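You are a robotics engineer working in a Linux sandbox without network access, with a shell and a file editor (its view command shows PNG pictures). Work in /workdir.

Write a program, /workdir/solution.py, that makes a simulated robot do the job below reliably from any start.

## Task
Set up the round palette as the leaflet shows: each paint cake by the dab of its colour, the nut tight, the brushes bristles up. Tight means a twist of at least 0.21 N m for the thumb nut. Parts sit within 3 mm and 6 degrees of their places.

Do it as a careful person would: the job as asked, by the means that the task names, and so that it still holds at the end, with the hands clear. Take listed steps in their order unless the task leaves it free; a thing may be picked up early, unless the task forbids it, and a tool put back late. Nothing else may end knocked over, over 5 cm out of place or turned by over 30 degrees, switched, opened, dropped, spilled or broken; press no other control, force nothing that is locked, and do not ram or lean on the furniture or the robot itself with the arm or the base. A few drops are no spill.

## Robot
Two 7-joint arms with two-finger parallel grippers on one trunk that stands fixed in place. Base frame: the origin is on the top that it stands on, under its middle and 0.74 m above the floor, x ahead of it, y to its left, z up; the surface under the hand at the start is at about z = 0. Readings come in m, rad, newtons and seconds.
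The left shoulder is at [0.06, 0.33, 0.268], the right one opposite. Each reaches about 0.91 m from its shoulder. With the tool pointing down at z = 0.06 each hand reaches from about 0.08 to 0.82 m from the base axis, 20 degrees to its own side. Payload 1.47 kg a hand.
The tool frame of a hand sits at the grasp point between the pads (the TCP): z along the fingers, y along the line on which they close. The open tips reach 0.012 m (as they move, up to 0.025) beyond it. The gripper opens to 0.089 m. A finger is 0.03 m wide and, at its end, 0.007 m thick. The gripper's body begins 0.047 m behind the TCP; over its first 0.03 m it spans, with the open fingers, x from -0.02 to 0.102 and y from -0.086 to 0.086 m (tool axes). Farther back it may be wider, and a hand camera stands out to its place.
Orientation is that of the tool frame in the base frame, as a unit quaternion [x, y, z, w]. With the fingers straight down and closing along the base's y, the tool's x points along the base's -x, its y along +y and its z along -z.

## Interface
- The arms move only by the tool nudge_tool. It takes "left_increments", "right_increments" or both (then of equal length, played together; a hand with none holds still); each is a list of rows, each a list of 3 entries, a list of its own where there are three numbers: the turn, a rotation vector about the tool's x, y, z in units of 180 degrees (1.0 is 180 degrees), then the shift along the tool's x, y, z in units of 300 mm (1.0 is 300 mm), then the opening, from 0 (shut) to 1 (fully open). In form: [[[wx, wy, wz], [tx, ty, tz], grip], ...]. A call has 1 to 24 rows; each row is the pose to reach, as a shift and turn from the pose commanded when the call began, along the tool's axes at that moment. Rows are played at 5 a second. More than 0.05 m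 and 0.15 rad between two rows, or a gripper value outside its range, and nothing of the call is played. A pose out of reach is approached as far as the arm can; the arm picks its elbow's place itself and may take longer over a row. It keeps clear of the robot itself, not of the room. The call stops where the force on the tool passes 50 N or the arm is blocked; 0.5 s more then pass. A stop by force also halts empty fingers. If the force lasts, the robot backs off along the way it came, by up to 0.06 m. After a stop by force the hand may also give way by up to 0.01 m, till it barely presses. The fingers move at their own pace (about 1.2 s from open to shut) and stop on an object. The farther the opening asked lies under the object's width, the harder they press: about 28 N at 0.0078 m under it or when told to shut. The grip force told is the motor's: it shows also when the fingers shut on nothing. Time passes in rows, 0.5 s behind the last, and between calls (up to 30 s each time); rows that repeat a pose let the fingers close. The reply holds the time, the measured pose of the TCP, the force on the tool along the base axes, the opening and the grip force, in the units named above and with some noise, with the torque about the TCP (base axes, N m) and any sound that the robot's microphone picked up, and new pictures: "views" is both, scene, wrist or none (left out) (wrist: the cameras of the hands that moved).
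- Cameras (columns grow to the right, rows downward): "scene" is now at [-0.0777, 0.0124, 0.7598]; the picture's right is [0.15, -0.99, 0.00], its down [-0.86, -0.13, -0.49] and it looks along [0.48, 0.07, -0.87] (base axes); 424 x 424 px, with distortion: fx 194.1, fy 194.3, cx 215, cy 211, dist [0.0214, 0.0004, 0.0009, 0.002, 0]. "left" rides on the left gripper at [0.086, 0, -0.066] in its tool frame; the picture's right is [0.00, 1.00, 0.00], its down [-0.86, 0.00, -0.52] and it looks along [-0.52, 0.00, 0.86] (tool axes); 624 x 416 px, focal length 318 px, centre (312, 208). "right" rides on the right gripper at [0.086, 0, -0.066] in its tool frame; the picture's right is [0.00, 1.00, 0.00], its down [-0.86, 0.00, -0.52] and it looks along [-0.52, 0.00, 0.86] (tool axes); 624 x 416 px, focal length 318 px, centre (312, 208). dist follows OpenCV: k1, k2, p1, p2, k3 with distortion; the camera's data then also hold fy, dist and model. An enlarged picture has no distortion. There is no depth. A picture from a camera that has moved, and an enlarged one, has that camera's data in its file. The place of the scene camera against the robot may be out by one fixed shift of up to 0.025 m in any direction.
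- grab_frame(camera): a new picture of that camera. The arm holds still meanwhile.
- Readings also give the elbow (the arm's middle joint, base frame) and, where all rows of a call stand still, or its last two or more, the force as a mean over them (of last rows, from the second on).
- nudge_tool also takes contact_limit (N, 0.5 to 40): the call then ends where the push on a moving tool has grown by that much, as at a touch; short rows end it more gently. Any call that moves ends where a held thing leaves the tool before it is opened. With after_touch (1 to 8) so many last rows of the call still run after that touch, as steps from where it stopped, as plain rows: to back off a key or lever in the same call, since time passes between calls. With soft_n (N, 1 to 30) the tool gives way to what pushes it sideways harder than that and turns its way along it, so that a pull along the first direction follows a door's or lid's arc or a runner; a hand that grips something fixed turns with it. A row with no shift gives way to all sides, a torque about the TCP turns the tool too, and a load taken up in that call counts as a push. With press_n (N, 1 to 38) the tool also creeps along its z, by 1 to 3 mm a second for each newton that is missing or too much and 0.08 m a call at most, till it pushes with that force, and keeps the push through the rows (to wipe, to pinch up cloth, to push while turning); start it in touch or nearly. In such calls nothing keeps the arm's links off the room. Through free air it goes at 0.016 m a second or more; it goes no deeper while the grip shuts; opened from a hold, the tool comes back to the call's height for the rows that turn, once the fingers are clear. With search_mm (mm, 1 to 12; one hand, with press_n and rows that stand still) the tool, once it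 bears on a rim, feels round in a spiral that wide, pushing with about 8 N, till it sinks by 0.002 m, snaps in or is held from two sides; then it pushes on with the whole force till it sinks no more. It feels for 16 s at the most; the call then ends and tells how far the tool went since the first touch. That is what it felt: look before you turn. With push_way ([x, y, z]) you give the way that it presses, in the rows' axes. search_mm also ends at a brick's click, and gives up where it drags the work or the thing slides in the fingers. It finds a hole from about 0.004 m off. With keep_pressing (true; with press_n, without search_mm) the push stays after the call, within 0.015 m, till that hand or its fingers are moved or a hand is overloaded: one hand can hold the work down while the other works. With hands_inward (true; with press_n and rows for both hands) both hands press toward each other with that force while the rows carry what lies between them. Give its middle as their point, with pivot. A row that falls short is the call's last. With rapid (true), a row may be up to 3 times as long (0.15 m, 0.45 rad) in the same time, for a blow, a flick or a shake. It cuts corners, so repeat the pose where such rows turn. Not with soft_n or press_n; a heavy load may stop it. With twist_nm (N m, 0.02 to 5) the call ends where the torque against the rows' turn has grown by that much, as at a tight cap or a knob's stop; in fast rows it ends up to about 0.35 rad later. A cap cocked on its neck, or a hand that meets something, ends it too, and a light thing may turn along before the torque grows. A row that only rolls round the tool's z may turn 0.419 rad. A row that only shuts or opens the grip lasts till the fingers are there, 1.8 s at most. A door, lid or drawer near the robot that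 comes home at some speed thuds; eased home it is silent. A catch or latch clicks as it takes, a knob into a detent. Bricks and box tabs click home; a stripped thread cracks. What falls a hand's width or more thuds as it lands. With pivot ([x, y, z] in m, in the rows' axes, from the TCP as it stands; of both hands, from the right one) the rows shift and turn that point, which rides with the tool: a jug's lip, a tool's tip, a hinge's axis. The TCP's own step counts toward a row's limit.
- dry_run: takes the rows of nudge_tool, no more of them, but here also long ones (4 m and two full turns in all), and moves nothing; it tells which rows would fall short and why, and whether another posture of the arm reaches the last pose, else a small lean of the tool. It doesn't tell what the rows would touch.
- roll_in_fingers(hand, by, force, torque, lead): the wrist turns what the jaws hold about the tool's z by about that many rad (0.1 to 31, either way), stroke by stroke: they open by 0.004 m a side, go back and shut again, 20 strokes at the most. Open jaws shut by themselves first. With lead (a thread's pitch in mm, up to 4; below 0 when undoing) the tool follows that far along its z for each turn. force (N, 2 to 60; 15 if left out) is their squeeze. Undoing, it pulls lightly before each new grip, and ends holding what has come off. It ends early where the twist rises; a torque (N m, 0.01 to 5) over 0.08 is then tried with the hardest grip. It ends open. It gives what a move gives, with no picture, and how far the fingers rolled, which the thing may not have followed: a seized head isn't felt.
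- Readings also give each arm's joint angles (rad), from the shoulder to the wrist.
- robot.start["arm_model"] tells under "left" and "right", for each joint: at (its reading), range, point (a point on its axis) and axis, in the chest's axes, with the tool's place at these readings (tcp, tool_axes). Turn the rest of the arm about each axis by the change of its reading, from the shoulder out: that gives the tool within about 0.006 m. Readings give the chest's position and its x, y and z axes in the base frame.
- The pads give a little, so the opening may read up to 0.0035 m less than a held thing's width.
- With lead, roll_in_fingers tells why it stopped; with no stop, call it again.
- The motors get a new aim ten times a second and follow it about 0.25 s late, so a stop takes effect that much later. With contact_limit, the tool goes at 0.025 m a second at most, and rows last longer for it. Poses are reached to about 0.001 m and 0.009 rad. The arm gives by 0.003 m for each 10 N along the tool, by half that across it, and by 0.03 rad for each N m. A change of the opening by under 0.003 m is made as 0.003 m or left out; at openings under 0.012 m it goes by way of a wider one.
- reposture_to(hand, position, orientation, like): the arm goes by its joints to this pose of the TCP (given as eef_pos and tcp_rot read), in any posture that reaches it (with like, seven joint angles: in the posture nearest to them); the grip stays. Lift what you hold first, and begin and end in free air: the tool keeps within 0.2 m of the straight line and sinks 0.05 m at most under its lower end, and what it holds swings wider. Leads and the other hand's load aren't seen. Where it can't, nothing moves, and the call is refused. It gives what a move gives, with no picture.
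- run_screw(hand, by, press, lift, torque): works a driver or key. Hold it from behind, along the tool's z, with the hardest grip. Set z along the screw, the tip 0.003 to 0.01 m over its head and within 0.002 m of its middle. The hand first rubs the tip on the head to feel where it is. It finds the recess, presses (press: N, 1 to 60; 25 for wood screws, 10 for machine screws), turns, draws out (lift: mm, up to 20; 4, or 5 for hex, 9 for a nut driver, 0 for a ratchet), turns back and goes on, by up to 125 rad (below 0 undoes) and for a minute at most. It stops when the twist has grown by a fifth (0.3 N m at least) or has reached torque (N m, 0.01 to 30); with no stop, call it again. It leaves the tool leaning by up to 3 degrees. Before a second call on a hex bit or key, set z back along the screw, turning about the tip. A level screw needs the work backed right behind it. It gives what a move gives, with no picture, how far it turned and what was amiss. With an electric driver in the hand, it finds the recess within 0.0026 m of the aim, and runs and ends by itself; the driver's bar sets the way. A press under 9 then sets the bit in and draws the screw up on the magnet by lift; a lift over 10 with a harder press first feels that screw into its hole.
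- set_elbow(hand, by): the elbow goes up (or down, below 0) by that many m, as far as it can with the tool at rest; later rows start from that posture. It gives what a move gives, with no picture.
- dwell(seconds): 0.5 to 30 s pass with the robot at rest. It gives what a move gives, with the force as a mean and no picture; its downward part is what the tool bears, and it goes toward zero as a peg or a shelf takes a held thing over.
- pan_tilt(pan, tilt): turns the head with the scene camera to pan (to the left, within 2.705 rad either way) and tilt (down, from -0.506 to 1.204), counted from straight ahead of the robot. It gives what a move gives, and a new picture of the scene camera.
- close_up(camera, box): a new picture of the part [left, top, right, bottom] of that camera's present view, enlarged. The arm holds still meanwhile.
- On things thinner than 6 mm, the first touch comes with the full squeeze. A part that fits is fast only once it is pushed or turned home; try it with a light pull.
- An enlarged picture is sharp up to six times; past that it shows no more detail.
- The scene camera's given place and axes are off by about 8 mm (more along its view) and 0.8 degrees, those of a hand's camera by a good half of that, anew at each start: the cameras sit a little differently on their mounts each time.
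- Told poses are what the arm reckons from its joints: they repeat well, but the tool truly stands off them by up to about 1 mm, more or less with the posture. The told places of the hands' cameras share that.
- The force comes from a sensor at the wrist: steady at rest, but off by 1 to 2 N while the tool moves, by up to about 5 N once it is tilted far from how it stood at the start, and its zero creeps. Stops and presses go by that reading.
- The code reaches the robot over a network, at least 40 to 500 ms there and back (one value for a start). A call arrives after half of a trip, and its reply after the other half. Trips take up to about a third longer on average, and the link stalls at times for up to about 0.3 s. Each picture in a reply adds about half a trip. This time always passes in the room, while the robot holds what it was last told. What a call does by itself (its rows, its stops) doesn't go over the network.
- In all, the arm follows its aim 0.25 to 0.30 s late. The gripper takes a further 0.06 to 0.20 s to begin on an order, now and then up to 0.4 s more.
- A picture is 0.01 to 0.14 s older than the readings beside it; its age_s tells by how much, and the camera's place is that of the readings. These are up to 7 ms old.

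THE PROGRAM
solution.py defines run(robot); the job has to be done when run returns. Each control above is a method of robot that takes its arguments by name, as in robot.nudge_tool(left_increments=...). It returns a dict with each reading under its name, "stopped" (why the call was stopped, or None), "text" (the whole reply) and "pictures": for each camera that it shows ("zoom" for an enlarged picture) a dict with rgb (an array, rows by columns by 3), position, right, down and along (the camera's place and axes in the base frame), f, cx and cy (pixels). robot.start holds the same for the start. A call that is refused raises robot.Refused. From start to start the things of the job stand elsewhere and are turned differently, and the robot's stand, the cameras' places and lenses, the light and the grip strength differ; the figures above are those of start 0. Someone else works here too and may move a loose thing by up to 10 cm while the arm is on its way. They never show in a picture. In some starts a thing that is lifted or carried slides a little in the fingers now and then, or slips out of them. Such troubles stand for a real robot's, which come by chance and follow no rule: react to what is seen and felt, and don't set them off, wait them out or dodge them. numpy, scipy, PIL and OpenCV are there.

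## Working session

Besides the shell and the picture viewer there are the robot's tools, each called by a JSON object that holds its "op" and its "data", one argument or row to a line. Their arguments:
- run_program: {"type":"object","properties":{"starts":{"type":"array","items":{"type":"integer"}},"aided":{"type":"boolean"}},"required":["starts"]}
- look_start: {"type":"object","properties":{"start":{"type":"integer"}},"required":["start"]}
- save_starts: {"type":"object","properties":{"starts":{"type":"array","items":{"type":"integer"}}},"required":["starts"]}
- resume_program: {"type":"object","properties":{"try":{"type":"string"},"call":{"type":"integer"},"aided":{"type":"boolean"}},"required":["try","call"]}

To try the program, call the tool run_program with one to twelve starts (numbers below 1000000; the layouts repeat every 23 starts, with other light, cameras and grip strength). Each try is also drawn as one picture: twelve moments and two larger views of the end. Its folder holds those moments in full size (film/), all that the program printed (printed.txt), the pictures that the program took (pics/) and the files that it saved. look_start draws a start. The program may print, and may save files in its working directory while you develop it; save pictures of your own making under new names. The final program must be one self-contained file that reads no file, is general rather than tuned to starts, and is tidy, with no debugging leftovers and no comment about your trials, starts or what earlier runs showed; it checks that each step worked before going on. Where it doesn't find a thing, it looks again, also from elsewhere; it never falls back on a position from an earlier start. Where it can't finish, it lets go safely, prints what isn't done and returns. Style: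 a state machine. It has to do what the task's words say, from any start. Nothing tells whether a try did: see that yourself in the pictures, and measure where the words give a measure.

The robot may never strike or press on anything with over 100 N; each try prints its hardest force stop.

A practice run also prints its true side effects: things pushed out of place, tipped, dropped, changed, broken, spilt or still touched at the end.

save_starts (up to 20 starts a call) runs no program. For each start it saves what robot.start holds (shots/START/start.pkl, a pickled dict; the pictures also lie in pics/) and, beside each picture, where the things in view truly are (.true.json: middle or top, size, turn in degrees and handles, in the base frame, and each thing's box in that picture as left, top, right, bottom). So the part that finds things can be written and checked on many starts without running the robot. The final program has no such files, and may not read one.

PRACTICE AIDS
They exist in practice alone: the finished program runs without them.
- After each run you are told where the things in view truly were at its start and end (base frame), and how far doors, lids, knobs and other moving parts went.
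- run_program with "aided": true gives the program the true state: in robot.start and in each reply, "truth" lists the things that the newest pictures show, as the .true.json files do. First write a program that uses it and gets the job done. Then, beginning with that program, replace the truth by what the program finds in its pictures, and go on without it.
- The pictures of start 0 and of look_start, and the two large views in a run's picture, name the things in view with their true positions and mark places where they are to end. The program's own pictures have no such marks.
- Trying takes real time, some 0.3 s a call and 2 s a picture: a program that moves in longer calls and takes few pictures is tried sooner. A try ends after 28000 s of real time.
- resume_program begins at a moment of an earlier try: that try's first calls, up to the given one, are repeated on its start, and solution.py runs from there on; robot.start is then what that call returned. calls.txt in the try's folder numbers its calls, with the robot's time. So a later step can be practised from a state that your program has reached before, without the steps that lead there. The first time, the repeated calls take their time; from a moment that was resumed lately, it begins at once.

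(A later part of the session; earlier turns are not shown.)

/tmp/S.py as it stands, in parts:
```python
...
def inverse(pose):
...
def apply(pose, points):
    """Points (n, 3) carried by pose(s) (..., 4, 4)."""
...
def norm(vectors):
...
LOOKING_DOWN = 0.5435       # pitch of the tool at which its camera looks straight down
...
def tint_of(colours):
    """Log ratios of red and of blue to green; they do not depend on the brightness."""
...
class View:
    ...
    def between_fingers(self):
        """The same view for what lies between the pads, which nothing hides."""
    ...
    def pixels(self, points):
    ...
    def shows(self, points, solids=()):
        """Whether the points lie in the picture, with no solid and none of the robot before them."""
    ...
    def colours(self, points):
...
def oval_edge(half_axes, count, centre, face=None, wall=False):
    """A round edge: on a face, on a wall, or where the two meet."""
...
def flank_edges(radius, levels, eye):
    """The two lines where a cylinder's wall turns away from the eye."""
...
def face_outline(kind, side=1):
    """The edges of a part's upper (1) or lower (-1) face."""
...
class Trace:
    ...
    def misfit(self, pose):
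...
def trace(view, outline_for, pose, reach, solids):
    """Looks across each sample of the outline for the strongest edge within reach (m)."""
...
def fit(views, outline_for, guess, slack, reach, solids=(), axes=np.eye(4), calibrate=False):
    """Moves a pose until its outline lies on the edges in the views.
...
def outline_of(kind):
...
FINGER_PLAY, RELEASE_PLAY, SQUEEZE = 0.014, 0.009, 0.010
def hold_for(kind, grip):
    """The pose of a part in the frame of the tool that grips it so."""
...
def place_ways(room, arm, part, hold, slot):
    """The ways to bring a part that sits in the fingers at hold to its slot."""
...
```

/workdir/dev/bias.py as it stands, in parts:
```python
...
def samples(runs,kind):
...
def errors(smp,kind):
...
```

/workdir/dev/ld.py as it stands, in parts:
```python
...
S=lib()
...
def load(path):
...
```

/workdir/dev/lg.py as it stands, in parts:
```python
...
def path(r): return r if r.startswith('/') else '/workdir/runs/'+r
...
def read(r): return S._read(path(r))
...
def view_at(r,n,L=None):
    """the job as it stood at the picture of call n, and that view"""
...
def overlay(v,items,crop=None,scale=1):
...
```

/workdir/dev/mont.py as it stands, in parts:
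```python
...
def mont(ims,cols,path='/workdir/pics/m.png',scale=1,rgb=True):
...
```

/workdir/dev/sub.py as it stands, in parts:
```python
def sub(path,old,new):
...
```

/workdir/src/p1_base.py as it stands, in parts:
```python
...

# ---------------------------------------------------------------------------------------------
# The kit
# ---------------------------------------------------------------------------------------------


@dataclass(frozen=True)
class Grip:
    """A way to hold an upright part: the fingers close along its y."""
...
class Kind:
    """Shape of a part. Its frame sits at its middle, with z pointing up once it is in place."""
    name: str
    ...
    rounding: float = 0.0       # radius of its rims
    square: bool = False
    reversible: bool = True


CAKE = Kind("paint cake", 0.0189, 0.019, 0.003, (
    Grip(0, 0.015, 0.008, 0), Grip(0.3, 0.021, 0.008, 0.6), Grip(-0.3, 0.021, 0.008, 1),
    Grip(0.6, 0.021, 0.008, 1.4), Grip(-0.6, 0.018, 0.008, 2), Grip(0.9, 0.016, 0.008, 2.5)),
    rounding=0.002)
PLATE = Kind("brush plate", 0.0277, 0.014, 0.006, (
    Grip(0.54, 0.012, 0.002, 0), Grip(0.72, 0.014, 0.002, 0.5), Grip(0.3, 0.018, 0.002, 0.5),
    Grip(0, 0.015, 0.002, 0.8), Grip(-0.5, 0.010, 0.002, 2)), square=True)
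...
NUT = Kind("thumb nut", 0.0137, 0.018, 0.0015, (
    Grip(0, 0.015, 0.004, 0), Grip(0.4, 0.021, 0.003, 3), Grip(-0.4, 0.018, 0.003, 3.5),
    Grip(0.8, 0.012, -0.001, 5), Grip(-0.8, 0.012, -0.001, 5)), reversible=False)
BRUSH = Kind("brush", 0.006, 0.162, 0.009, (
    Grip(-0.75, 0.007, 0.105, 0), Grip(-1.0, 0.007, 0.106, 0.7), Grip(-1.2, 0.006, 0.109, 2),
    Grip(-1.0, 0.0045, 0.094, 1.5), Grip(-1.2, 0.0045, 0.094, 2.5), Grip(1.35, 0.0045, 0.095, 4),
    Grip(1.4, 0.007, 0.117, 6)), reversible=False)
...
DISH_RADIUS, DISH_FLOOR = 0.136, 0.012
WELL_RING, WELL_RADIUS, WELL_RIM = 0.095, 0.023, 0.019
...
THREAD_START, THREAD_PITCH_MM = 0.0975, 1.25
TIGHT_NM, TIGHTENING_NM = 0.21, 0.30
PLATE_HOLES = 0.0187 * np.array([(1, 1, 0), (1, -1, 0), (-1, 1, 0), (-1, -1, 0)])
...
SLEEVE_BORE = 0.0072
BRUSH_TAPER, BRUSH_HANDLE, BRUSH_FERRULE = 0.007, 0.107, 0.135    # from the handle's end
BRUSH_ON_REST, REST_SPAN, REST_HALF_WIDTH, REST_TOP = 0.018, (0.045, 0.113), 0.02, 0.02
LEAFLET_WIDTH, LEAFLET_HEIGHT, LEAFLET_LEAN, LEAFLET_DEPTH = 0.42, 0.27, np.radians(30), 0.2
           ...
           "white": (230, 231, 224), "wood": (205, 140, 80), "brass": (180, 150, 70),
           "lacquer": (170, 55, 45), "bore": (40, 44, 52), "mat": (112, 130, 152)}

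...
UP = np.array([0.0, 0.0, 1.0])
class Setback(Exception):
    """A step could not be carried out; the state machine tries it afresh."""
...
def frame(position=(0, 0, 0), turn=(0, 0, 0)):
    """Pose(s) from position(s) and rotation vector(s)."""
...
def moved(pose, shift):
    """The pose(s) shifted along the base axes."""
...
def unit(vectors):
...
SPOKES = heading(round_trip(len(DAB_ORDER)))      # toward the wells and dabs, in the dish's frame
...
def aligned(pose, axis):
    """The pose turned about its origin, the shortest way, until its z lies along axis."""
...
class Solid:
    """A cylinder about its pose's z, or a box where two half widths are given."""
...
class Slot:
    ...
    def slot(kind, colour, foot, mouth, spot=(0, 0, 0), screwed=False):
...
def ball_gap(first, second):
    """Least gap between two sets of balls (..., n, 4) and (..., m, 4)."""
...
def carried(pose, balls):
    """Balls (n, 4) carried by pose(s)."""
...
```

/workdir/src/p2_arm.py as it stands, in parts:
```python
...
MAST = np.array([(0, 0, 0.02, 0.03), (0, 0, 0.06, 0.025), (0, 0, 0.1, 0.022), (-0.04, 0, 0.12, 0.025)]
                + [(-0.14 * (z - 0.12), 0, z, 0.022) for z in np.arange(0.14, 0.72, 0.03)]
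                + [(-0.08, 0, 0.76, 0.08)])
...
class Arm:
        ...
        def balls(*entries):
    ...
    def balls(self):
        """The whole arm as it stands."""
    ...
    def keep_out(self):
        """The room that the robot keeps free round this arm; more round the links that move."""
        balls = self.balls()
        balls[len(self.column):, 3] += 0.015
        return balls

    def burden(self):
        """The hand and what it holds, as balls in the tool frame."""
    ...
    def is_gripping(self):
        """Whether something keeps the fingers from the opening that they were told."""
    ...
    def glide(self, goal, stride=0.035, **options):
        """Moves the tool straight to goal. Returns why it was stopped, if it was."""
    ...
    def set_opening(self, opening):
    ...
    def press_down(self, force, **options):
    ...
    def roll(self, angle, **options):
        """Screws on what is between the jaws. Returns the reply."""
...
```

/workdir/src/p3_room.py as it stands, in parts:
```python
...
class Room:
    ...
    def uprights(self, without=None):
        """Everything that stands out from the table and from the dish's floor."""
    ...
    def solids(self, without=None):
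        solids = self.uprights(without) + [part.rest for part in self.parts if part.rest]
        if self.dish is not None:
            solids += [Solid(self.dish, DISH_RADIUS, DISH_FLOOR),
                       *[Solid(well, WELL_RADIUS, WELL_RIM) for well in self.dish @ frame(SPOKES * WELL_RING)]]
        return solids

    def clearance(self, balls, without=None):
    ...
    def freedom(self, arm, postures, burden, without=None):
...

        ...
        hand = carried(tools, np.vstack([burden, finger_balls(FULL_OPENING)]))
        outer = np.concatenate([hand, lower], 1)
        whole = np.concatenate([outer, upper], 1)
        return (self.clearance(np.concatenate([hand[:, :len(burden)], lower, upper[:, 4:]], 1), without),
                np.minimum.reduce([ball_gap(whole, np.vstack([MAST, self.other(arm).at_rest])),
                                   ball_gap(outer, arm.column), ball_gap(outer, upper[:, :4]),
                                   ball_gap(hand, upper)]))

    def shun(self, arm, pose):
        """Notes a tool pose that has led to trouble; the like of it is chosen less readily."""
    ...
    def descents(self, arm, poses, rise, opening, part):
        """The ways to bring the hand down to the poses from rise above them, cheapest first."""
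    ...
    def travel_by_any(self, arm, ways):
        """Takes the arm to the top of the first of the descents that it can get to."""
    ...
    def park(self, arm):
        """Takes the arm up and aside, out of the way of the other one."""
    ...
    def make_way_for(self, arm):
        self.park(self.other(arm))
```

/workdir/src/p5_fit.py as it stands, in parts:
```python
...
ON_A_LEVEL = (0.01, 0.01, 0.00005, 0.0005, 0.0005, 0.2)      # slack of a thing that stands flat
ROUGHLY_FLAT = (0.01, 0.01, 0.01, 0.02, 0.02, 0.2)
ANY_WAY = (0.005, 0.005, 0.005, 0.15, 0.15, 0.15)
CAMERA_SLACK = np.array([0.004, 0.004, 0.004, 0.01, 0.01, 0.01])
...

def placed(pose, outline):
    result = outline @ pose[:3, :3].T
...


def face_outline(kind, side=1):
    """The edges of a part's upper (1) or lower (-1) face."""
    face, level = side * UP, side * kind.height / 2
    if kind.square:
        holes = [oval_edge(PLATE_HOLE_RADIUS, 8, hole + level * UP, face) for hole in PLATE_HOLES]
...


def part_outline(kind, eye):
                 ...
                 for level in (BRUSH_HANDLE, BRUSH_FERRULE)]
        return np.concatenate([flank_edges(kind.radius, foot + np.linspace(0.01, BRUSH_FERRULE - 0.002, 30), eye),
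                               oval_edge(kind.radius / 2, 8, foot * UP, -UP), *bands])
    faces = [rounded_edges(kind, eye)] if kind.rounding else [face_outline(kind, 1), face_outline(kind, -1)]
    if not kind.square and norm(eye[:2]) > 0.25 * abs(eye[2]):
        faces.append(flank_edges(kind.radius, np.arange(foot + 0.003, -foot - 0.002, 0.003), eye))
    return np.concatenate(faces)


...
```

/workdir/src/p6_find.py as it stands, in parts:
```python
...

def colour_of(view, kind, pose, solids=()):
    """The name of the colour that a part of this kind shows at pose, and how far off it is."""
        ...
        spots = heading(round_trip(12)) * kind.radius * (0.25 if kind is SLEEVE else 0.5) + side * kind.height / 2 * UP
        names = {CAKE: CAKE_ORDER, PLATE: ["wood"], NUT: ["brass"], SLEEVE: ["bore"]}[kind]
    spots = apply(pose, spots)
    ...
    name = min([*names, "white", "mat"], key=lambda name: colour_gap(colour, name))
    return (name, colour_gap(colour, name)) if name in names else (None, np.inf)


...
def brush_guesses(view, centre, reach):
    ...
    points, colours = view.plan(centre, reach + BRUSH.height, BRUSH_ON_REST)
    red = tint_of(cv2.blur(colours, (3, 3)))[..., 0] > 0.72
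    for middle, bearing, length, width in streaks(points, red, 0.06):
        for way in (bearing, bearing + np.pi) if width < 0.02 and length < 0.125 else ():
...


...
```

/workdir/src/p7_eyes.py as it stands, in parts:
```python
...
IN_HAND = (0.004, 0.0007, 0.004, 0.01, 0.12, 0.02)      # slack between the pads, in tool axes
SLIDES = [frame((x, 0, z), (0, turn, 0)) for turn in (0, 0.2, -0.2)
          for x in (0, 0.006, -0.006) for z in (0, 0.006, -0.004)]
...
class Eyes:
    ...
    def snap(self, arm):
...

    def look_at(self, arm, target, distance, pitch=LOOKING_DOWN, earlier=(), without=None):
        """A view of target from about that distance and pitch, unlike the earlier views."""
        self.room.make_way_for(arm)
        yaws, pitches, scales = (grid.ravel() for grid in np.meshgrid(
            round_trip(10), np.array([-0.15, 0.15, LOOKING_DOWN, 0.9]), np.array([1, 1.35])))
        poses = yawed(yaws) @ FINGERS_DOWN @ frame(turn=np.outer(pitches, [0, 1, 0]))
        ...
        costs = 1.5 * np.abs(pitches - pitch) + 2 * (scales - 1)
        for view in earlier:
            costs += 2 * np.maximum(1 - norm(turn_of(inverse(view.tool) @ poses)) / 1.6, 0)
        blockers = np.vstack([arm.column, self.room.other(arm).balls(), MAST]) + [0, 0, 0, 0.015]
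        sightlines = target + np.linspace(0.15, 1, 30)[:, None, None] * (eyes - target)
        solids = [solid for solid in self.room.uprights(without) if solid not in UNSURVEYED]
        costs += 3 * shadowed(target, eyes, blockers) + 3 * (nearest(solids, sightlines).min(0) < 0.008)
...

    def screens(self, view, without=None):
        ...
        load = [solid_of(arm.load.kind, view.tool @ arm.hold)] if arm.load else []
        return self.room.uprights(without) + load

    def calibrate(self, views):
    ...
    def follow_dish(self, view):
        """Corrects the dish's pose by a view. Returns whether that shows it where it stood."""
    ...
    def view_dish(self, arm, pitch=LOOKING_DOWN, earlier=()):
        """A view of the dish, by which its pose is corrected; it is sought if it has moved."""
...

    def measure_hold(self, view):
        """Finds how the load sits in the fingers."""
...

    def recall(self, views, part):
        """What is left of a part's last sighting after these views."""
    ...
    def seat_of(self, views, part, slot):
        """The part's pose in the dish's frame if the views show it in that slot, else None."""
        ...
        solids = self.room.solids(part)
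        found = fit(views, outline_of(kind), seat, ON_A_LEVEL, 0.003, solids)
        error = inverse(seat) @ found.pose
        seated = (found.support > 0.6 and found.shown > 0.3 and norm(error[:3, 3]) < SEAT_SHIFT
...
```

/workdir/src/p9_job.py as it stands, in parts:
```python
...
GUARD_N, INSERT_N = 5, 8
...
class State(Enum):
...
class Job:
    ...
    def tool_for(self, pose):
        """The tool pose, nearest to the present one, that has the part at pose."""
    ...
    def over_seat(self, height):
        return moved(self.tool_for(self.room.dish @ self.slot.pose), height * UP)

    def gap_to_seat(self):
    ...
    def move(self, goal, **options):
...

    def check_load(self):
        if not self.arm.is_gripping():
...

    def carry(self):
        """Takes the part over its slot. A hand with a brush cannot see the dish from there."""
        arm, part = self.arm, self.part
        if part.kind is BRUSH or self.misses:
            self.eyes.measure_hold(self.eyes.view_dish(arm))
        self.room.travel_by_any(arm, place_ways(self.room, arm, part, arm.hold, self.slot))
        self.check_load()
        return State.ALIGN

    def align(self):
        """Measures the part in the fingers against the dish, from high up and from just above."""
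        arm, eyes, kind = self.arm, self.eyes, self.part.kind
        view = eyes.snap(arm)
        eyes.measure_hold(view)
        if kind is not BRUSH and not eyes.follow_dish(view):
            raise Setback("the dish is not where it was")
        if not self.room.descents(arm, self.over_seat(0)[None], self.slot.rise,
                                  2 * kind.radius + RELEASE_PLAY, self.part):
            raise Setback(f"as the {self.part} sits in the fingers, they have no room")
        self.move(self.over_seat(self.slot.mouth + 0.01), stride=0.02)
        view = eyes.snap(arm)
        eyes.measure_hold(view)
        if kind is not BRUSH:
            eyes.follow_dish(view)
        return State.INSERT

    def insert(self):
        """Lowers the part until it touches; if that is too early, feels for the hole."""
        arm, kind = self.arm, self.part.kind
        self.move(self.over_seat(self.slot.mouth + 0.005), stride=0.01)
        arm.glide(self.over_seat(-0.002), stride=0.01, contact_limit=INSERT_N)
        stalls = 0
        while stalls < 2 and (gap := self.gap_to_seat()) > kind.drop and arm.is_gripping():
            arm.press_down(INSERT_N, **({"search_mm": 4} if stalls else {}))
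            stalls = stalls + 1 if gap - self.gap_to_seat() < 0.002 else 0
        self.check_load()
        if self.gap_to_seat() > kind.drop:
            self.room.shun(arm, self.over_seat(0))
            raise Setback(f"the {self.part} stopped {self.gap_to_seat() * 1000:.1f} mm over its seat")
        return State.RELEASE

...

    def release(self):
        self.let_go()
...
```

View /workdir/pics/m.png

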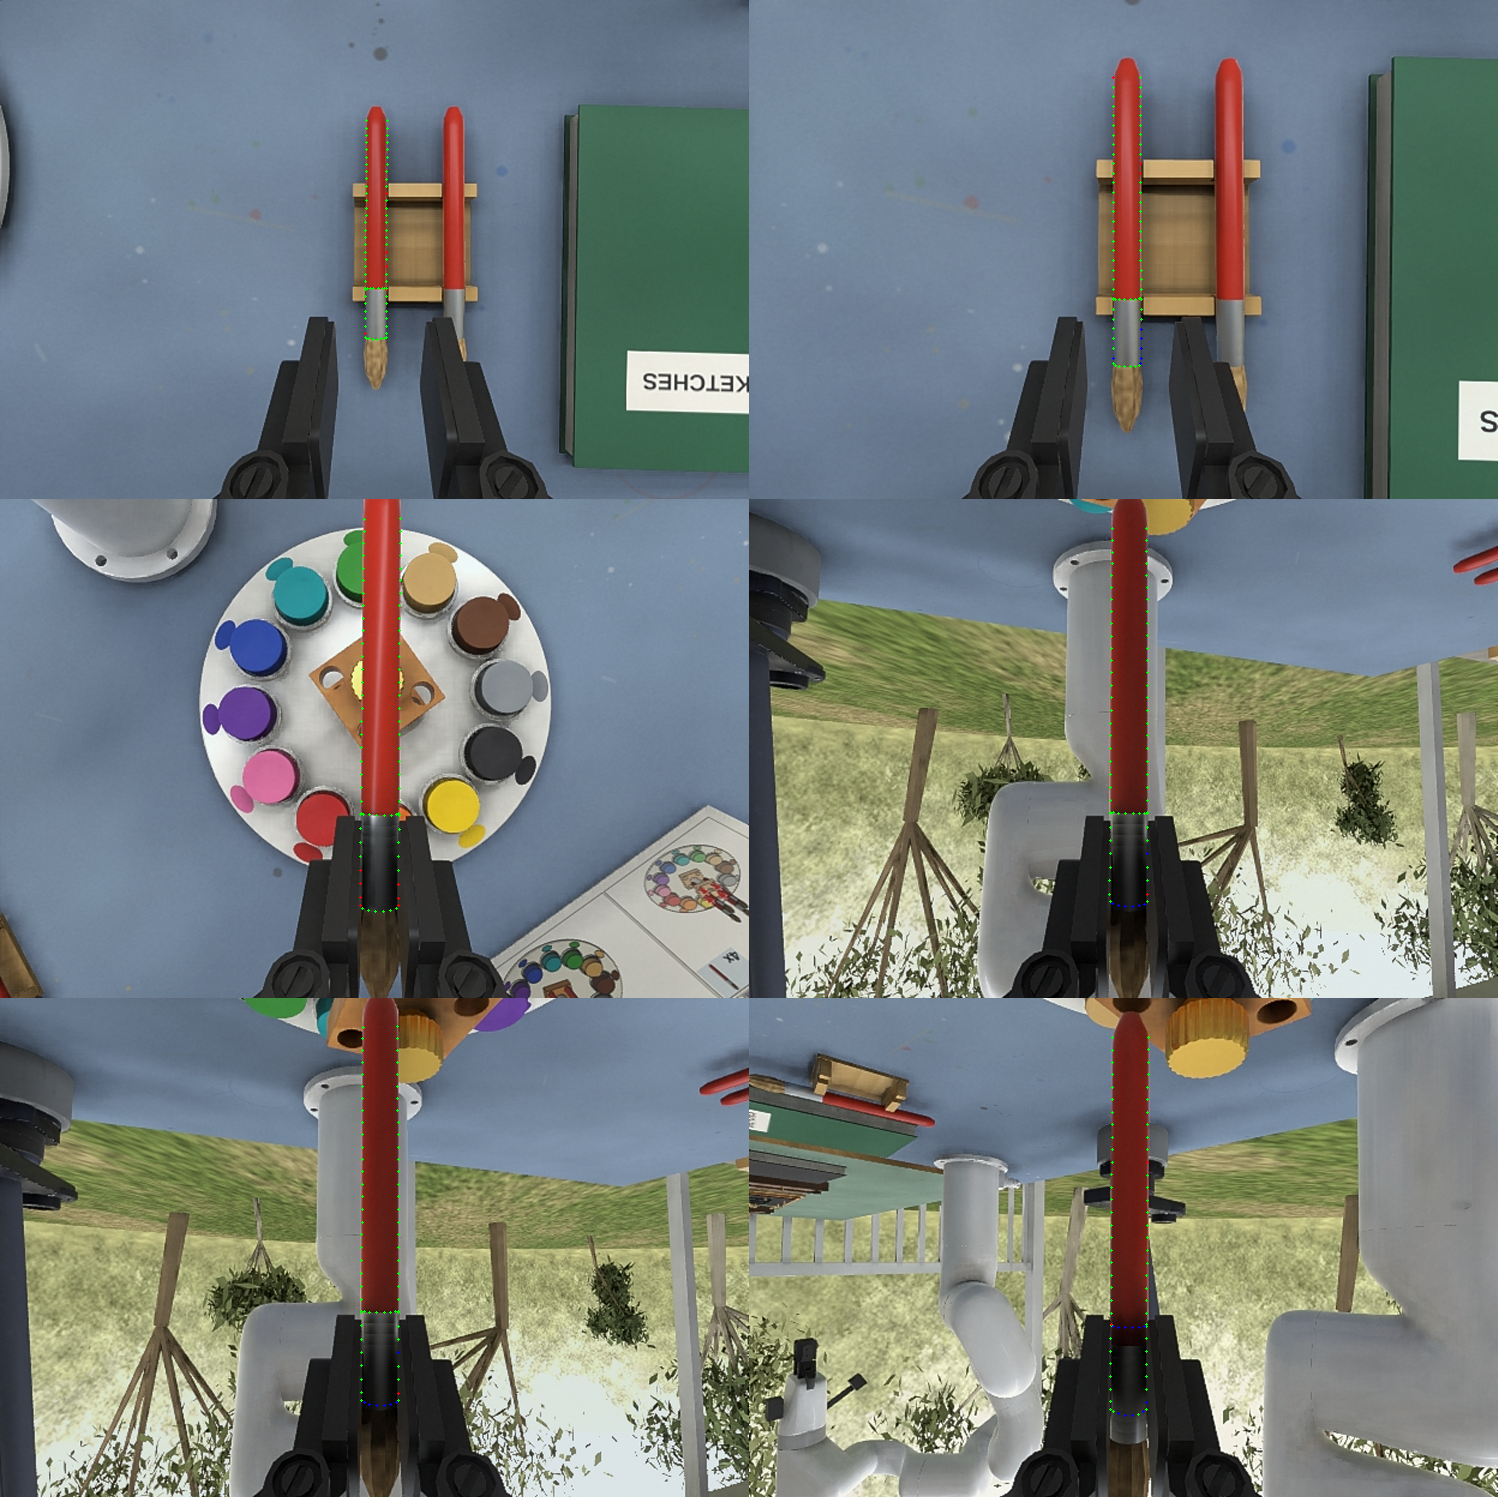

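```bash
cd /workdir && python dev/lg.py 018_start6 | grep -B8 -A22 "held thing left" | cut -c1-170; python dev/ins.py 018_start6 018_start2 018_start4 2>&1 | cut -c1-20,40-200 | awk '{print}' | sed -e 's/.*\(^ *[0-9]* .\{11\}\).*hold/\1 hold/' | cut -c1-120
```

```text
101 nudge l 1r g51.8  [432.7, 32.0, 150.3] F [-0.4, -0.1, 0.3] w 0.0515 0.1 
102 repos l   [404.2, 285.8, 147.1] F [0.2, 0.0, 0.1] w 0.0515 0.1 
103 pic left
104 nudge l 2r g51.8  [404.3, 286.1, 82.1] F [0.1, 0.1, 0.3] w 0.0515 0.0 
-- GRASP yellow paint cake t=184
105 pic left
106 nudge l 2r g51.8 {'contact_limit': 5} [404.5, 286.3, 32.0] F [0.0, 0.1, 0.2] w 0.0515 0.0 
107 nudge l 1r g27.8  [404.7, 286.3, 32.3] F [-0.1, 0.3, 0.7] w 0.0377 25.2 
108 nudge l 6r g27.8  [404.8, 286.3, 118.7] F [0.2, 0.0, 0.3] w 0.0276 0.1 stopped in row 5 : the held thing left the tool; the commanded pose is
-- RECOVER yellow paint cake t=190
109 nudge l 1r g46.8  [404.7, 287.5, 118.7] F [0.2, 0.2, -0.1] w 0.0463 0.2 
110 nudge l 1r g46.8  [404.6, 286.7, 138.4] F [0.0, 0.0, 0.1] w 0.0463 0.1 
-- CHOOSE yellow paint cake t=194
-- SEARCH yellow paint cake t=194
111 repos l   [378.6, 367.2, 198.7] F [-0.2, -0.2, -0.3] w 0.0463 0.0 
112 pic left
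-- APPROACH yellow paint cake t=196
113 nudge l 1r g51.8  [378.5, 366.9, 198.3] F [-0.3, -0.2, 0.0] w 0.0515 0.1 
114 repos l   [388.5, 286.7, 147.0] F [-0.2, 0.3, 0.3] w 0.0515 0.0 
115 pic left
116 nudge l 2r g51.8  [387.9, 287.0, 82.0] F [0.1, 0.2, 0.2] w 0.0515 0.1 
-- GRASP yellow paint cake t=205
117 pic left
118 nudge l 2r g51.8 {'contact_limit': 5} [388.0, 286.6, 32.0] F [0.1, 0.0, 0.2] w 0.0515 0.1 
119 nudge l 1r g27.8  [388.2, 286.9, 32.1] F [0.1, 0.2, 0.5] w 0.0377 24.9 
120 nudge l 6r g27.8  [388.1, 286.7, 147.7] F [0.1, 0.1, -0.3] w 0.0377 25.0 
-- CARRY yellow paint cake t=212
121 repos l   [445.3, 80.1, 146.7] F [-0.1, 0.4, -0.1] w 0.0377 24.9 
-- ALIGN yellow paint cake t=216
122 pic left
123 nudge l 5r g27.8  [446.0, 80.6, 61.8] F [-0.1, 0.2, 0.0] w 0.0377 24.9 
018_start6
  59 pink pa r1  hold [1.4, -0.1, -0.8] [0.1, -0.7, 0.2] | end [0.4, 0.6, 0.5] stop RELEA | true ([0.3, 0.6, 0.5], 0) CH
  76 red pai r1  hold [1.0, -0.2, -0.2] [0.1, -1.5, 0.1] | end [0.6, 0.3, 0.4]  RELEA | true ([0.1, -0.2, 0.5], 0) CHO
  95 orange  l1  hold [-0.0, -0.2, -0.1] [0.3, -0.5, 0.5] | end [0.2, -0.4, 0.3] stop RELEA | true ([0.9, 0.2, 0.5], 0) 
 124 yellow  l0  hold [0.5, -0.2, 0.4] [0.0, -0.7, -0.0] | end [0.2, -0.1, -0.3] stop RELEA | true ([0.6, 0.5, 0.5], 0) 
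 141 green p l0  hold [0.3, -0.3, 0.4] [0.1, -0.3, 0.0] | end [0.2, -0.1, -0.2]  RELEA | true ([-0.0, -0.2, 0.5], 0) CHO
 158 teal pa l0  hold [0.9, -0.3, 0.1] [0.1, -0.3, -0.0] | end [0.4, 0.2, -0.2] stop RELEA | true ([0.9, 0.6, 0.5], 0) C
 175 blue pa l0  hold [0.2, -0.3, 0.7] [-0.5, -0.9, -0.0] | end [0.4, -0.2, -0.3] stop RELEA | true ([-0.1, -0.2, 0.5], 
 194 purple  r0  hold [-0.7, -0.1, -0.4] [0.4, -0.0, 0.0] | end [0.1, 0.8, 0.2]  RELEA | true ([-0.1, 0.0, 0.5], 0) CHO
 213 black p l0  hold [-0.3, -0.3, 0.8] [-0.2, -1.1, 0.0] | end [0.0, 0.0, -0.5]  RELEA | true ([-0.2, -0.5, 0.5], 0) CH
 230 grey pa l0  hold [-0.0, -0.4, -0.1] [-0.3, -0.6, -0.0] | end [0.3, -0.2, -0.2] stop RELEA | true ([-0.8, -0.2, 0.5]
 247 brown p l0  hold [0.5, -0.3, 0.9] [-0.4, -0.7, -0.0] | end [0.6, -0.3, -0.5]  RELEA | true ([-0.7, -0.5, 0.5], 0) C
 264 beige p l4  hold [1.3, -0.2, -0.0] [-0.1, -0.5, 0.3] | end [0.3, -0.1, -0.4]  RELEA | true ([0.4, 0.1, 0.5], 0) CHO
 282 brush p l0  hold [-0.4, -0.3, 1.0] [-0.0, -0.1, -0.1] | end [0.3, 0.2, -0.9]  RELEA | true ([-0.0, -0.2, -0.0], 0) 
 299 spacer  l0  hold [0.1, -0.4, 0.4] [0.1, 0.1, -0.0] | end [0.7, -0.1, -1.2] stop RELEA | true ([-0.0, 0.3, -0.0], 0)
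 316 brush p l0  hold [-1.6, -0.3, 2.1] [-0.3, -4.8, -0.3] | end [0.3, -0.1, -1.1]  RELEA | true ([0.0, -0.3, -0.0], 0) 
 342 thumb n r0  hold [-5.5, 0.1, 3.7] [0.2, -1.3, -0.0] | end [0.4, -0.6, -1.4]  RELEA | true None REC
018_start2
  59 pink pa r0  hold [-0.6, -0.1, -0.0] [-0.3, -0.4, 0.0] | end [0.0, 0.2, 0.0] stop RELEA | true ([0.1, 0.3, 0.5], 0) 
  76 red pai r1  hold [1.6, -0.1, 0.3] [0.2, -1.1, 0.2] | end [-0.2, 0.2, 2.8]  RELEA | true ([-1.2, -0.6, 0.5], 0) CHO
  96 orange  r0  hold [0.3, -0.1, -0.2] [-0.3, -1.5, -0.0] | end [-0.8, -0.1, 0.1]  RELEA | true ([-0.7, 0.3, 0.5], 0) C
 115 yellow  l0  hold [0.9, -0.1, 0.4] [-0.4, -2.2, -0.1] | end [-0.3, -0.7, -0.3]  RELEA | true ([-0.4, -0.7, 0.5], 0) 
 132 green p l0  hold [-0.1, -0.1, 0.4] [-0.2, -0.9, -0.0] | end [0.2, -1.0, -0.4]  RELEA | true ([0.9, -1.0, 0.5], 0) C
 150 teal pa l0  hold [-0.0, -0.1, 0.1] [-0.2, -0.3, -0.0] | end [-0.1, -0.2, -0.1] stop RELEA | true ([0.2, -0.3, 0.5],
 167 blue pa l0  hold [0.7, -0.1, 0.5] [-0.0, -0.2, -0.0] | end [0.3, -0.0, -0.0] stop RELEA | true ([-0.2, 0.4, 0.5], 0
 186 purple  r0  hold [-0.2, -0.0, -0.9] [-0.2, 0.2, -0.0] | end [-0.0, 0.2, 0.3] stop RELEA | true ([0.2, 0.3, 0.5], 0)
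 205 black p l1  hold [0.1, -0.0, 0.2] [0.2, -0.8, 0.3] | end [-0.2, -0.8, -0.5]  RELEA | true ([0.3, -0.2, 0.5], 0) CHO
 222 grey pa l0  hold [0.1, -0.1, 0.2] [-0.5, -1.7, -0.2] | end [0.3, -0.7, 0.4] stop RELEA | true ([0.3, -0.1, 0.5], 0)
 239 brown p l0  hold [-0.2, -0.1, 0.2] [0.4, -0.2, -0.0] | end [0.3, -0.2, -0.2] stop RELEA | true ([0.4, -0.8, 0.5], 0
 256 beige p l2  hold [0.8, -0.0, -0.1] [-0.2, -1.0, 0.2] | end [0.4, -0.7, -0.1]  RELEA | true ([1.0, -0.1, 0.5], 0) CH
 273 brush p l0  hold [-0.8, -0.1, 1.1] [0.2, -0.1, 0.1] | end [0.2, -0.2, -1.4]  RELEA | true ([0.3, -0.6, -0.0], 0) CH
 292 spacer  l3  hold [0.5, -0.0, -4.6] [-0.0, -6.0, -0.1] | end [3.3, 1.4, 9.7]  RELEA | true ([0.6, -1.0, -0.0], 0) CH
 314 brush p l1  hold [-1.0, -0.1, 1.0] [-0.2, 0.6, -0.1] | end [0.6, -0.6, -1.2]  RELEA | true ([0.1, -0.7, -0.0], 0) C
 347 thumb n r0  hold [-4.8, -0.2, 3.2] [0.3, 0.1, -0.1] | end [0.3, 0.5, -1.0]  RELEA | true None REC
018_start4
  63 pink pa r0  hold [0.7, -0.4, 0.4] [-0.2, -0.7, -0.0] | end [0.3, 0.1, 0.0] stop RELEA | true ([-0.4, 0.6, 0.5], 0) 
  80 red pai r4  hold [0.8, -0.4, 0.1] [-0.0, -0.1, 0.1] | end [0.2, 0.2, -0.4]  RELEA | true ([1.1, 0.1, 0.5], 0) CHO
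  97 orange  r0  hold [0.3, -0.4, 2.5] [0.1, -1.0, 0.0] | end [-0.7, -0.4, -0.2] stop RELEA | true ([-0.2, -1.1, 0.5], 0
 114 yellow  r0  hold [0.1, -0.4, 5.1] [0.2, -0.1, 0.0] | end [-0.0, -0.2, -0.1] stop RELEA | true ([-0.7, -0.3, 0.5], 0
 132 green p r1  hold [0.7, -0.5, -0.1] [-0.4, -1.4, -0.6] | end [0.1, -0.4, -0.1] stop RELEA | true ([-0.7, -0.0, 0.5],
 149 teal pa r2  hold [-0.4, -0.4, 0.4] [-0.2, -0.4, 0.2] | end [0.3, -0.2, -0.1] stop RELEA | true ([0.8, 0.2, 0.5], 0)
 166 blue pa r3  hold [-0.7, -0.4, 1.3] [0.2, 5.4, 0.4] | end [-0.3, -0.3, 1.8] stop RELEA | true ([0.8, 0.1, 0.5], 0) C
 183 purple  r1  hold [-0.1, -0.4, 0.4] [-0.1, -0.2, -0.1] | end [-0.2, -0.6, 0.5] stop RELEA | true ([0.2, -0.8, 0.5], 
 201 black p r0  hold [-0.3, -0.4, 0.1] [0.1, -0.1, -0.0] | end [-0.3, -0.7, -0.3]  RELEA | true ([-0.5, -0.5, 0.5], 0) 
 219 grey pa r0  hold [0.1, -0.4, -0.1] [0.2, -0.2, 0.0] | end [-0.5, -0.4, -0.1] stop RELEA | true ([-0.2, -0.7, 0.5], 
 236 brown p r0  hold [0.2, -0.4, 0.2] [0.1, -0.7, -0.0] | end [0.1, -0.4, -0.4] stop RELEA | true ([-0.1, -1.3, 0.5], 0
 259 beige p r2  hold [0.0, -0.4, 0.3] [0.3, -1.0, -0.3] | end [0.1, -0.8, -0.3] stop RELEA | true ([-0.0, 0.1, 0.5], 0)
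 277 brush p r0  hold [-0.6, -0.4, 1.1] [0.1, -0.2, -0.1] | end [0.4, 0.1, -1.1]  RELEA | true ([-0.2, -0.4, 0.0], 0) CH
 294 spacer  r0  hold [0.1, -0.4, 0.9] [-0.3, 0.2, 0.0] | end [0.1, -0.1, -0.7]  RELEA | true ([-1.0, -0.5, 0.0], 0) CHO
 311 brush p r0  hold [-0.8, -0.4, 0.8] [-0.1, -0.2, -0.0] | end [0.2, -0.0, -1.2]  RELEA | true ([-0.1, -0.2, 0.0], 0) 
 330 thumb n r0  hold [0.7, -0.3, -0.3] [0.1, 3.5, -0.0] | end [0.0, -0.0, -0.2] stop RELEA | true None CHO
 359 brush   r1  hold [-5.8, -0.3, 7.7] [0.0, -2.7, -0.1] | end [-1.4, 0.7, 66.8]  RECOV | true None REC
 376 brush   r1  hold [-12.4, -0.2, -0.1] [-0.0, -4.1, 0.2] | end [26.7, 7.4, -42.0]  RELEA | true None REC
```

```bash
cd /workdir && cat > /tmp/a.py <<'E'
import sys; sys.path[:0]=['/workdir/dev']
from lg import *
def widths(v,pose,levels):
    out=[]
    for l in levels:
        eye=S.apply(S.inverse(pose),v.eye[None])[0]
        o=S.flank_edges(0.006,np.array([l-0.081]),eye)
        t=S.trace(v,lambda e:o,pose,0.001,())
        if t is None or len(t.pixels)<2: out.append(np.nan); continue
        p=v.pixels(S.apply(pose,t.points)); out.append(6*np.linalg.norm(np.diff(t.pixels,axis=0))/np.linalg.norm(np.diff(p,axis=0)))
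    return np.round(out,2)
lv=[0.002,0.004,0.006,0.008,0.01,0.015,0.02,0.03,0.04,0.06,0.07,0.08,0.09,0.1,0.112,0.12,0.13]
print(lv)
for r,n in (('018_start4',348),('018_start4',350),('018_start4',355),('018_start4',357),('018_start4',359)):
    job,v=view_at(r,n); arm=v.arm; part=job.part
    pose=v.tool@S.hold_for(part.kind,job.grip) if arm.load else S.fit([v],S.outline_of(part.kind),part.pose,S.ON_A_LEVEL,0.003).pose
    print(n,widths(v.between_fingers(),pose,lv))
# nut wheel: level of the lower rim
for r,n in (('018_start6',335),('018_start6',340),('018_start6',342),('018_start4',330),('018_start4',328),('018_start2',347),('018_start2',345)):
    job,v=view_at(r,n); arm=v.arm; part=job.part; v=v.between_fingers()
    g=v.tool@S.hold_for(part.kind,job.grip) if arm.load else part.pose
    f=S.fit([v],lambda e:S.face_outline(S.NUT),g,(0.003,0.003,0.00005,0.0005,0.0005,0.2),0.002)
    res=[]
    for l in np.arange(0.002,0.0075,0.0005):
        o=S.oval_edge(0.0137,72,(l-0.009)*S.UP,-S.UP,wall=True); t=S.trace(v,lambda e:o,f.pose,0.0012,()); k=t.sharp
        c=v.pixels(f.pose[:3,3]); sg=np.sign(np.sum((t.pixels-c)*t.normals,1))
        res.append(np.median((t.misfit(f.pose)*sg)[k]))
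    print(r,n,((f.pose-g)[:3,3]*1000).round(1),f.support,np.round(res,1))
E
python /tmp/a.py
```

```text
[0.002, 0.004, 0.006, 0.008, 0.01, 0.015, 0.02, 0.03, 0.04, 0.06, 0.07, 0.08, 0.09, 0.1, 0.112, 0.12, 0.13]
348 [6.64 5.97 4.57 5.11 5.54 5.63 5.62 5.62 5.95 6.16 5.52 5.51 5.91 5.93 6.1  5.7  5.41]
350 [6.66 5.85 5.77 5.13 5.37 5.58 5.57 5.58 5.6  6.32 5.55 5.58 5.54 5.56 6.12 6.47 5.29]
355 [ nan  nan  nan  nan  nan 5.61 5.64 5.92 6.37 5.6  5.69 5.57 5.72 5.74 5.74 5.38 5.38]
357 [ nan  nan  nan  nan  nan 6.16 6.39 5.45 5.46 5.52 5.56 5.57 5.62 5.57 5.57 6.19 5.38]
359 [ nan  nan  nan  nan  nan 5.37 5.41 5.57 5.92 5.48 5.55 5.56 5.61 5.59 5.56 6.19 5.38]
018_start6 335 [-0.5 -0.1 -0. ] 0.8611111111111112 [-0.5 -0.3  0.4  1.1  1.3  1.2  0.9  0.5  0.1 -0.2 -0.4]
018_start6 340 [-0.7 -1.1  0. ] 0.8611111111111112 [ 1.5  1.5  2.2  1.7  1.4  0.6 -0.2 -0.9 -1.7 -2.3 -2.3]
018_start6 342 [-0.3 -0.5  0. ] 0.9444444444444444 [ 1.2  2.9  2.3  1.7  1.5  1.   0.2 -0.5 -1.2 -1.6 -1.6]
018_start4 330 [ 0.5 -0.4  0. ] 0.8333333333333334 [-1.8  0.6  2.5  2.8  1.9  1.1  0.4 -0.4 -1.1 -1.2 -1.7]
018_start4 328 [ 0.3 -0.8 -0. ] 0.7777777777777778 [-0.2 -0.6 -0.9  1.5  2.1  1.7  0.9  0.4 -0.4 -1.1 -2. ]
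018_start2 347 [ 0.7 -0.7  0. ] 0.8055555555555556 [-0.5  2.7  3.2  2.6  1.8  1.   0.2 -0.4 -1.1 -2.  -2.4]
018_start2 345 [ 0.7 -0.7  0. ] 0.8333333333333334 [ 0.3  1.5  2.4  2.6  1.7  1.1  0.2 -0.6 -1.2 -1.7 -2.3]
```

```bash
cd /workdir && python - <<'E'
import sys; sys.path[:0]=['dev']
from sub import sub
sub('src/p1_base.py','''    square: bool = False
''','''    boss: float = 0.0           # height of a narrower stub under it
    square: bool = False
''')
sub('src/p1_base.py','Kind("brush plate", 0.0277,','Kind("brush plate", 0.0275,')
sub('src/p1_base.py','''    Grip(0, 0.015, 0.004, 0), Grip(0.4, 0.021, 0.003, 3), Grip(-0.4, 0.018, 0.003, 3.5),
    Grip(0.8, 0.012, -0.001, 5), Grip(-0.8, 0.012, -0.001, 5)), reversible=False)''','''    Grip(0, 0.015, 0.007, 0), Grip(0.4, 0.021, 0.004, 1), Grip(-0.4, 0.018, 0.004, 1.5),
    Grip(0.8, 0.011, 0.002, 3), Grip(-0.8, 0.011, 0.002, 3.5)), boss=0.005, reversible=False)''')
sub('src/p1_base.py','Kind("brush", 0.006,','Kind("brush", 0.0056,')
sub('src/p1_base.py','BRUSH_TAPER, BRUSH_HANDLE, BRUSH_FERRULE = 0.007,','BRUSH_TAPER, BRUSH_HANDLE, BRUSH_FERRULE = 0.012,')
sub('src/p1_base.py','''"lacquer": (170, 55, 45), "bore": (40, 44, 52), "mat": (112, 130, 152)}''','''"glint": (255, 255, 200), "lacquer": (170, 55, 45), "bore": (40, 44, 52),
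           "mat": (112, 130, 152)}''')
sub('src/p2_arm.py','''        balls = self.balls()
        balls[len''','''        balls = np.vstack([self.balls(), carried(self.pose, self.burden())])
        balls[len''')
sub('src/p3_room.py','''        solids = self.uprights(without) + [part.rest for part in self.parts if part.rest]
        if self.dish is not None:
            solids += [Solid(self.dish, DISH_RADIUS, DISH_FLOOR),
                       *[Solid(well, WELL_RADIUS, WELL_RIM) for well in self.dish @ frame(SPOKES * WELL_RING)]]
        return solids
''','''        solids = self.uprights(without) + [part.rest for part in self.parts if part.rest]
        return solids if self.dish is None else [*solids, Solid(self.dish, DISH_RADIUS, DISH_FLOOR), *self.wells()]

    def wells(self):
        return [Solid(well, WELL_RADIUS, WELL_RIM) for well in self.dish @ frame(SPOKES * WELL_RING)]
''')
sub('src/p3_room.py','''        outer = np.concatenate([hand, lower], 1)
''','''        outer = np.concatenate([hand, lower], 1)
        other = self.other(arm)
        guarded = np.vstack([MAST, other.keep_out() if other.load else other.at_rest])
''')
sub('src/p3_room.py','''np.minimum.reduce([ball_gap(whole, np.vstack([MAST, self.other(arm).at_rest])),
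                                   ball_gap(outer, arm.column), ball_gap(outer, upper[:, :4]),
                                   ball_gap(hand, upper)]))''','''np.minimum.reduce([ball_gap(whole, guarded), ball_gap(outer, arm.column),
                                   ball_gap(outer, upper[:, :4]), ball_gap(hand, upper)]))''')
sub('src/p3_room.py','''        self.park(self.other(arm))
''','''        """Parks the other arm, unless that one holds something."""
        if not self.other(arm).load:
            self.park(self.other(arm))
''')
sub('src/p5_fit.py','''    face, level = side * UP, side * kind.height / 2
''','''    face, level = side * UP, side * kind.height / 2 + (side < 0) * kind.boss
''')
sub('src/p5_fit.py','''np.linspace(0.01, BRUSH_FERRULE - 0.002, 30), eye),
                               oval_edge(kind.radius / 2, 8, foot * UP, -UP), *bands])''','''np.linspace(BRUSH_TAPER, BRUSH_HANDLE + 0.008, 24), eye),
                               brush_end(eye), *bands])''')
sub('src/p5_fit.py','''np.arange(foot + 0.003, -foot - 0.002, 0.003)''','''np.arange(foot + kind.boss + 0.003, -foot - 0.002, 0.003)''')
sub('src/p5_fit.py','''def placed(pose, outline):''','''def brush_end(eye):
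    """The stretch of the handle's blunt end that stands out against the background."""
    foot = -BRUSH.height / 2 * UP
    near = unit(eye * [1, 1, 0]) * np.sign(eye[2] - foot[2])
    rim = oval_edge(BRUSH_END_RADIUS, 16, foot, unit(eye - foot))
    return rim[rim[:, 0] @ near > 0.5 * BRUSH_END_RADIUS]


def placed(pose, outline):''')
sub('src/p1_base.py','BRUSH_ON_REST, REST_SPAN','BRUSH_END_RADIUS = 0.003\nBRUSH_ON_REST, REST_SPAN')
sub('src/p6_find.py','''NUT: ["brass"]''','''NUT: ["brass", "glint"]''')
sub('src/p6_find.py','''    return (name, colour_gap(colour, name)) if name in names else (None, np.inf)
''','''    if name not in names or kind is BRUSH and not shows_ferrule(view, pose, solids):
        return None, np.inf
    return name if kind is CAKE else names[0], colour_gap(colour, name)
''')
sub('src/p6_find.py','''def colour_of(view''','''def redness(colours):
    return tint_of(colours)[..., 0]


def shows_ferrule(view, pose, solids):
    """Whether the lacquer of a brush at pose ends where it should, as far as the view tells."""
    spots = apply(pose, np.outer(BRUSH_HANDLE - BRUSH.height / 2 + np.array([0.004, 0.006, 0.008]), UP))
    spots += unit(np.cross(pose[:3, 2], np.cross(view.eye - spots, pose[:3, 2]))) * BRUSH.radius
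    return not (view.shows(spots, solids) & (redness(view.colours(spots)) > LACQUER_REDNESS)).all()


def colour_of(view''')
sub('src/p6_find.py','''    red = tint_of(cv2.blur(colours, (3, 3)))[..., 0] > 0.72
''','''    red = redness(cv2.blur(colours, (3, 3))) > LACQUER_REDNESS
''')
sub('src/p6_find.py','''# ---------------------------------------------------------------------------------------------


def colour_gap''','''# ---------------------------------------------------------------------------------------------

LACQUER_REDNESS = 0.72


def colour_gap''')
sub('src/p7_eyes.py','''        return self.room.uprights(without) + load
''','''        return self.room.uprights(without) + self.room.wells() + load
''')
sub('src/p7_eyes.py','''    def look_at(self, arm, target, distance, pitch=LOOKING_DOWN, earlier=(), without=None):
        """A view of target from about that distance and pitch, unlike the earlier views."""''','''    def look_at(self, arm, target, distance, pitch=LOOKING_DOWN, earlier=(), along=None):
        """A view of target from about that distance and pitch, unlike the earlier views.

        If along is given, the line of sight should run that way or the opposite one.
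        """''')
sub('src/p7_eyes.py','''np.array([-0.15, 0.15, LOOKING_DOWN, 0.9])''','''np.array([-0.45, -0.15, 0.15, LOOKING_DOWN, 0.9])''')
sub('src/p7_eyes.py','''        for view in earlier:
            costs +=''','''        if along is not None:
            costs += 6 * (1 - np.abs(unit(eyes - target) @ along))
        for view in earlier:
            costs +=''')
sub('src/p7_eyes.py','self.room.uprights(without) if solid not','self.room.uprights() if solid not')
s=open('src/p7_eyes.py').read()
a=s.index('    def measure_hold'); b=s.index('    def recall')
s=s[:a]+'''    def measure_hold(self, view, side_view=None):
        """Finds how the load sits in the fingers, from the hand's own view and one from aside."""
        arm, best = view.arm, None
        views = [view.between_fingers()] + ([side_view] if side_view else [])
        for slide in SLIDES:
            found = fit(views, outline_of(arm.load.kind), view.tool @ slide @ arm.hold,
                        IN_HAND, 0.003, axes=view.tool)
            if best is None or found.support > best.support + 0.06:
                best = found
            if best.support > 0.82:
                break
        if best.support < 0.6:
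            raise Setback(f"the {arm.load} is not to be made out in the fingers")
        arm.hold = inverse(view.tool) @ best.pose

    def view_from_aside(self, arm):
        """A view of the load's lower end by the other hand, which then goes back."""
        held = arm.pose @ arm.hold
        target = held[:3, 3] - held[:3, 2] * arm.load.kind.height / 2
        view = self.look_at(self.room.other(arm), target, 0.25, -0.15, along=arm.pose[:3, 1])
        self.room.make_way_for(arm)
        return view

'''+s[b:]
s=s.replace('''        found = fit(views, outline_of(kind), seat, ON_A_LEVEL, 0.003, solids)
''','''        found = fit(views, outline_of(kind), seat, IN_A_HOLE if kind is BRUSH else ON_A_LEVEL, 0.003, solids)
''')
open('src/p7_eyes.py','w').write(s)
sub('src/p5_fit.py','ANY_WAY = ','IN_A_HOLE = (0.01, 0.01, 0.00005, 0.02, 0.02, 0.2)\nANY_WAY = ')
s=open('src/p9_job.py').read()
s=s.replace('''        return moved(self.tool_for(self.room.dish @ self.slot.pose), height * UP)''','''        return self.tool_for(self.room.dish @ self.slot.pose @ frame(height * UP))''')
a=s.index('    def carry'); b=s.index('    def release')
s=s[:a]+'''    def carry(self):
        """Takes the part over its slot. A hand with a brush cannot see the dish from there."""
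        arm, part = self.arm, self.part
        if part.kind is BRUSH or self.misses:
            view = self.eyes.view_dish(arm)
            self.eyes.measure_hold(view)
            if part.kind is BRUSH:
                self.line_up_with_holes(view)
        self.room.travel_by_any(arm, place_ways(self.room, arm, part, arm.hold, self.slot))
        self.check_load()
        return State.ALIGN

    def align(self):
        """Measures the part in the fingers against the dish, from high up and from just above."""
        arm, eyes, kind = self.arm, self.eyes, self.part.kind
        side_view = eyes.view_from_aside(arm) if kind is BRUSH else None
        view = eyes.snap(arm)
        eyes.measure_hold(view, side_view)
        if not eyes.follow_dish(side_view or view) and not self.misses:
            raise Setback("the dish is not where it was")
        if not self.room.descents(arm, self.over_seat(0)[None], self.slot.rise,
                                  2 * kind.radius + RELEASE_PLAY, self.part):
            raise Setback(f"as the {self.part} sits in the fingers, they have no room")
        self.move(self.over_seat(self.slot.mouth + 0.012), stride=0.02)
        if kind is not BRUSH:
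            view = eyes.snap(arm)
            eyes.measure_hold(view)
            eyes.follow_dish(view)
        return State.INSERT

    def insert(self):
        """Lowers the part until it touches; if that is too early, presses and feels for the hole."""
        arm, kind = self.arm, self.part.kind
        self.move(self.over_seat(self.slot.mouth + 0.005), stride=0.01, contact_limit=INSERT_N)
        arm.glide(self.over_seat(-0.006), stride=0.01, contact_limit=INSERT_N)
        for options in ({}, {}) if kind is BRUSH else ({}, {}, {"search_mm": 4}, {}):
            if self.gap_to_seat() > kind.drop and arm.is_gripping():
                arm.press_down(INSERT_N, **options)
        self.check_load()
        if not -0.004 < self.gap_to_seat() <= kind.drop:
            self.room.shun(arm, self.over_seat(0))
            raise Setback(f"the {self.part} stopped {self.gap_to_seat() * 1000:.1f} mm over its seat")
        return State.RELEASE

    def tighten(self):
        """Grips the nut from straight above and screws it down until it takes the twist."""
        room, arm, nut = self.room, self.arm, self.part
        arm.hold = hold_for(NUT, NUT.grips[0])
        arm.set_opening(2 * NUT.radius + RELEASE_PLAY)
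        room.travel_by_any(arm, place_ways(room, arm, nut, arm.hold, self.slot))
        if not self.eyes.follow_dish(self.eyes.snap(arm)):
            raise Setback("the dish is not where it was")
        gap = nut.pose[2, 3] - self.slot.pose[2, 3]
        for _ in range(6):
            self.move(self.over_seat(max(gap, 0)), contact_limit=GUARD_N)
            stopped = arm.roll(20, force=15, torque=TIGHTENING_NM, lead=THREAD_PITCH_MM)["stopped"]
            gap = self.gap_to_seat()
            if stopped and "torque" in stopped:
                return State.RELEASE
        raise Setback("the nut does not get tight")

'''+s[b:]
s=s.replace('''    def check_load(self):''','''    def line_up_with_holes(self, view):
        """Lays the brush's slot through its holes in the two plates, as these sit now."""
        hole = PLATE_HOLES[norm(PLATE_HOLES[:, :2] - self.slot.pose[:2, 3]).argmin()]
        lower, upper = (slot for slot in self.slots if slot.kind is PLATE)
        seat = self.eyes.seat_of([view], upper.part, upper)
        if seat is not None:
            upper.part.seat = seat
        bottom, top = (apply(slot.part.seat, hole[None])[0] for slot in (lower, upper))
        axis = unit(top - bottom)
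        self.slot.pose = aligned(frame(bottom + axis * (BRUSH.height - PLATE.height) / 2), axis)

    def check_load(self):''')
open('src/p9_job.py','w').write(s)
E
cat > /tmp/a.py <<'E'
import sys; sys.path[:0]=['/workdir/dev']
from bias import *
smp=samples(['018_start2','018_start4','018_start6'],S.NUT); print(errors(smp,S.NUT)[:,3:].round(1))
smp=samples(['018_start4'],S.BRUSH); print(errors(smp,S.BRUSH)[:,3:].round(1))
ims=[]
for r,n in (('018_start4',350),('018_start4',357),('018_start4',376)):
    job,v=view_at(r,n); arm=v.arm; part=job.part
    if arm.load: arm.hold=S.hold_for(part.kind,job.grip); job.eyes.measure_hold(v); pose=v.tool@arm.hold
    else: f=S.fit([v],S.outline_of(part.kind),part.pose,S.ON_A_LEVEL,0.003); pose=f.pose; print(f.support,S.colour_of(v,part.kind,pose))
    ims.append(overlay(v.between_fingers(),[(S.outline_of(part.kind),pose,())],(262,0,362,416),3))
mont(ims,3)
for r in ('018_start7','018_start8','018_start9','016_start3'):
    L=read(r); st=[e for e in L if e[0]=='state']
    n=[a[1] for a,b in zip(st,st[1:]) if a[2]=='ALIGN' and b[2]=='RECOVER'][0]+1
    job,v=view_at(r,n); print(job.eyes.follow_dish(v))
E
python /tmp/a.py
```

```text
[[-0.1  0.9  1.3  2.3]
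 [-0.1  0.8  1.1  2.2]
 [-0.5  0.   0.7  2.8]
 [-0.5  0.1  0.9  0.5]
 [-0.1  0.9  0.7  2.3]
 [-0.   0.5  0.6  2. ]]
[[-0.4 -0.4  1.6  1.3]
 [-0.4 -0.4  1.4  1.9]
 [-0.4  9.5  2.1  3.5]
 [-0.4  9.5  1.7  0.8]]
0.8714285714285714 ('lacquer', np.float64(0.17460053642284337))
True
True
True
True
```

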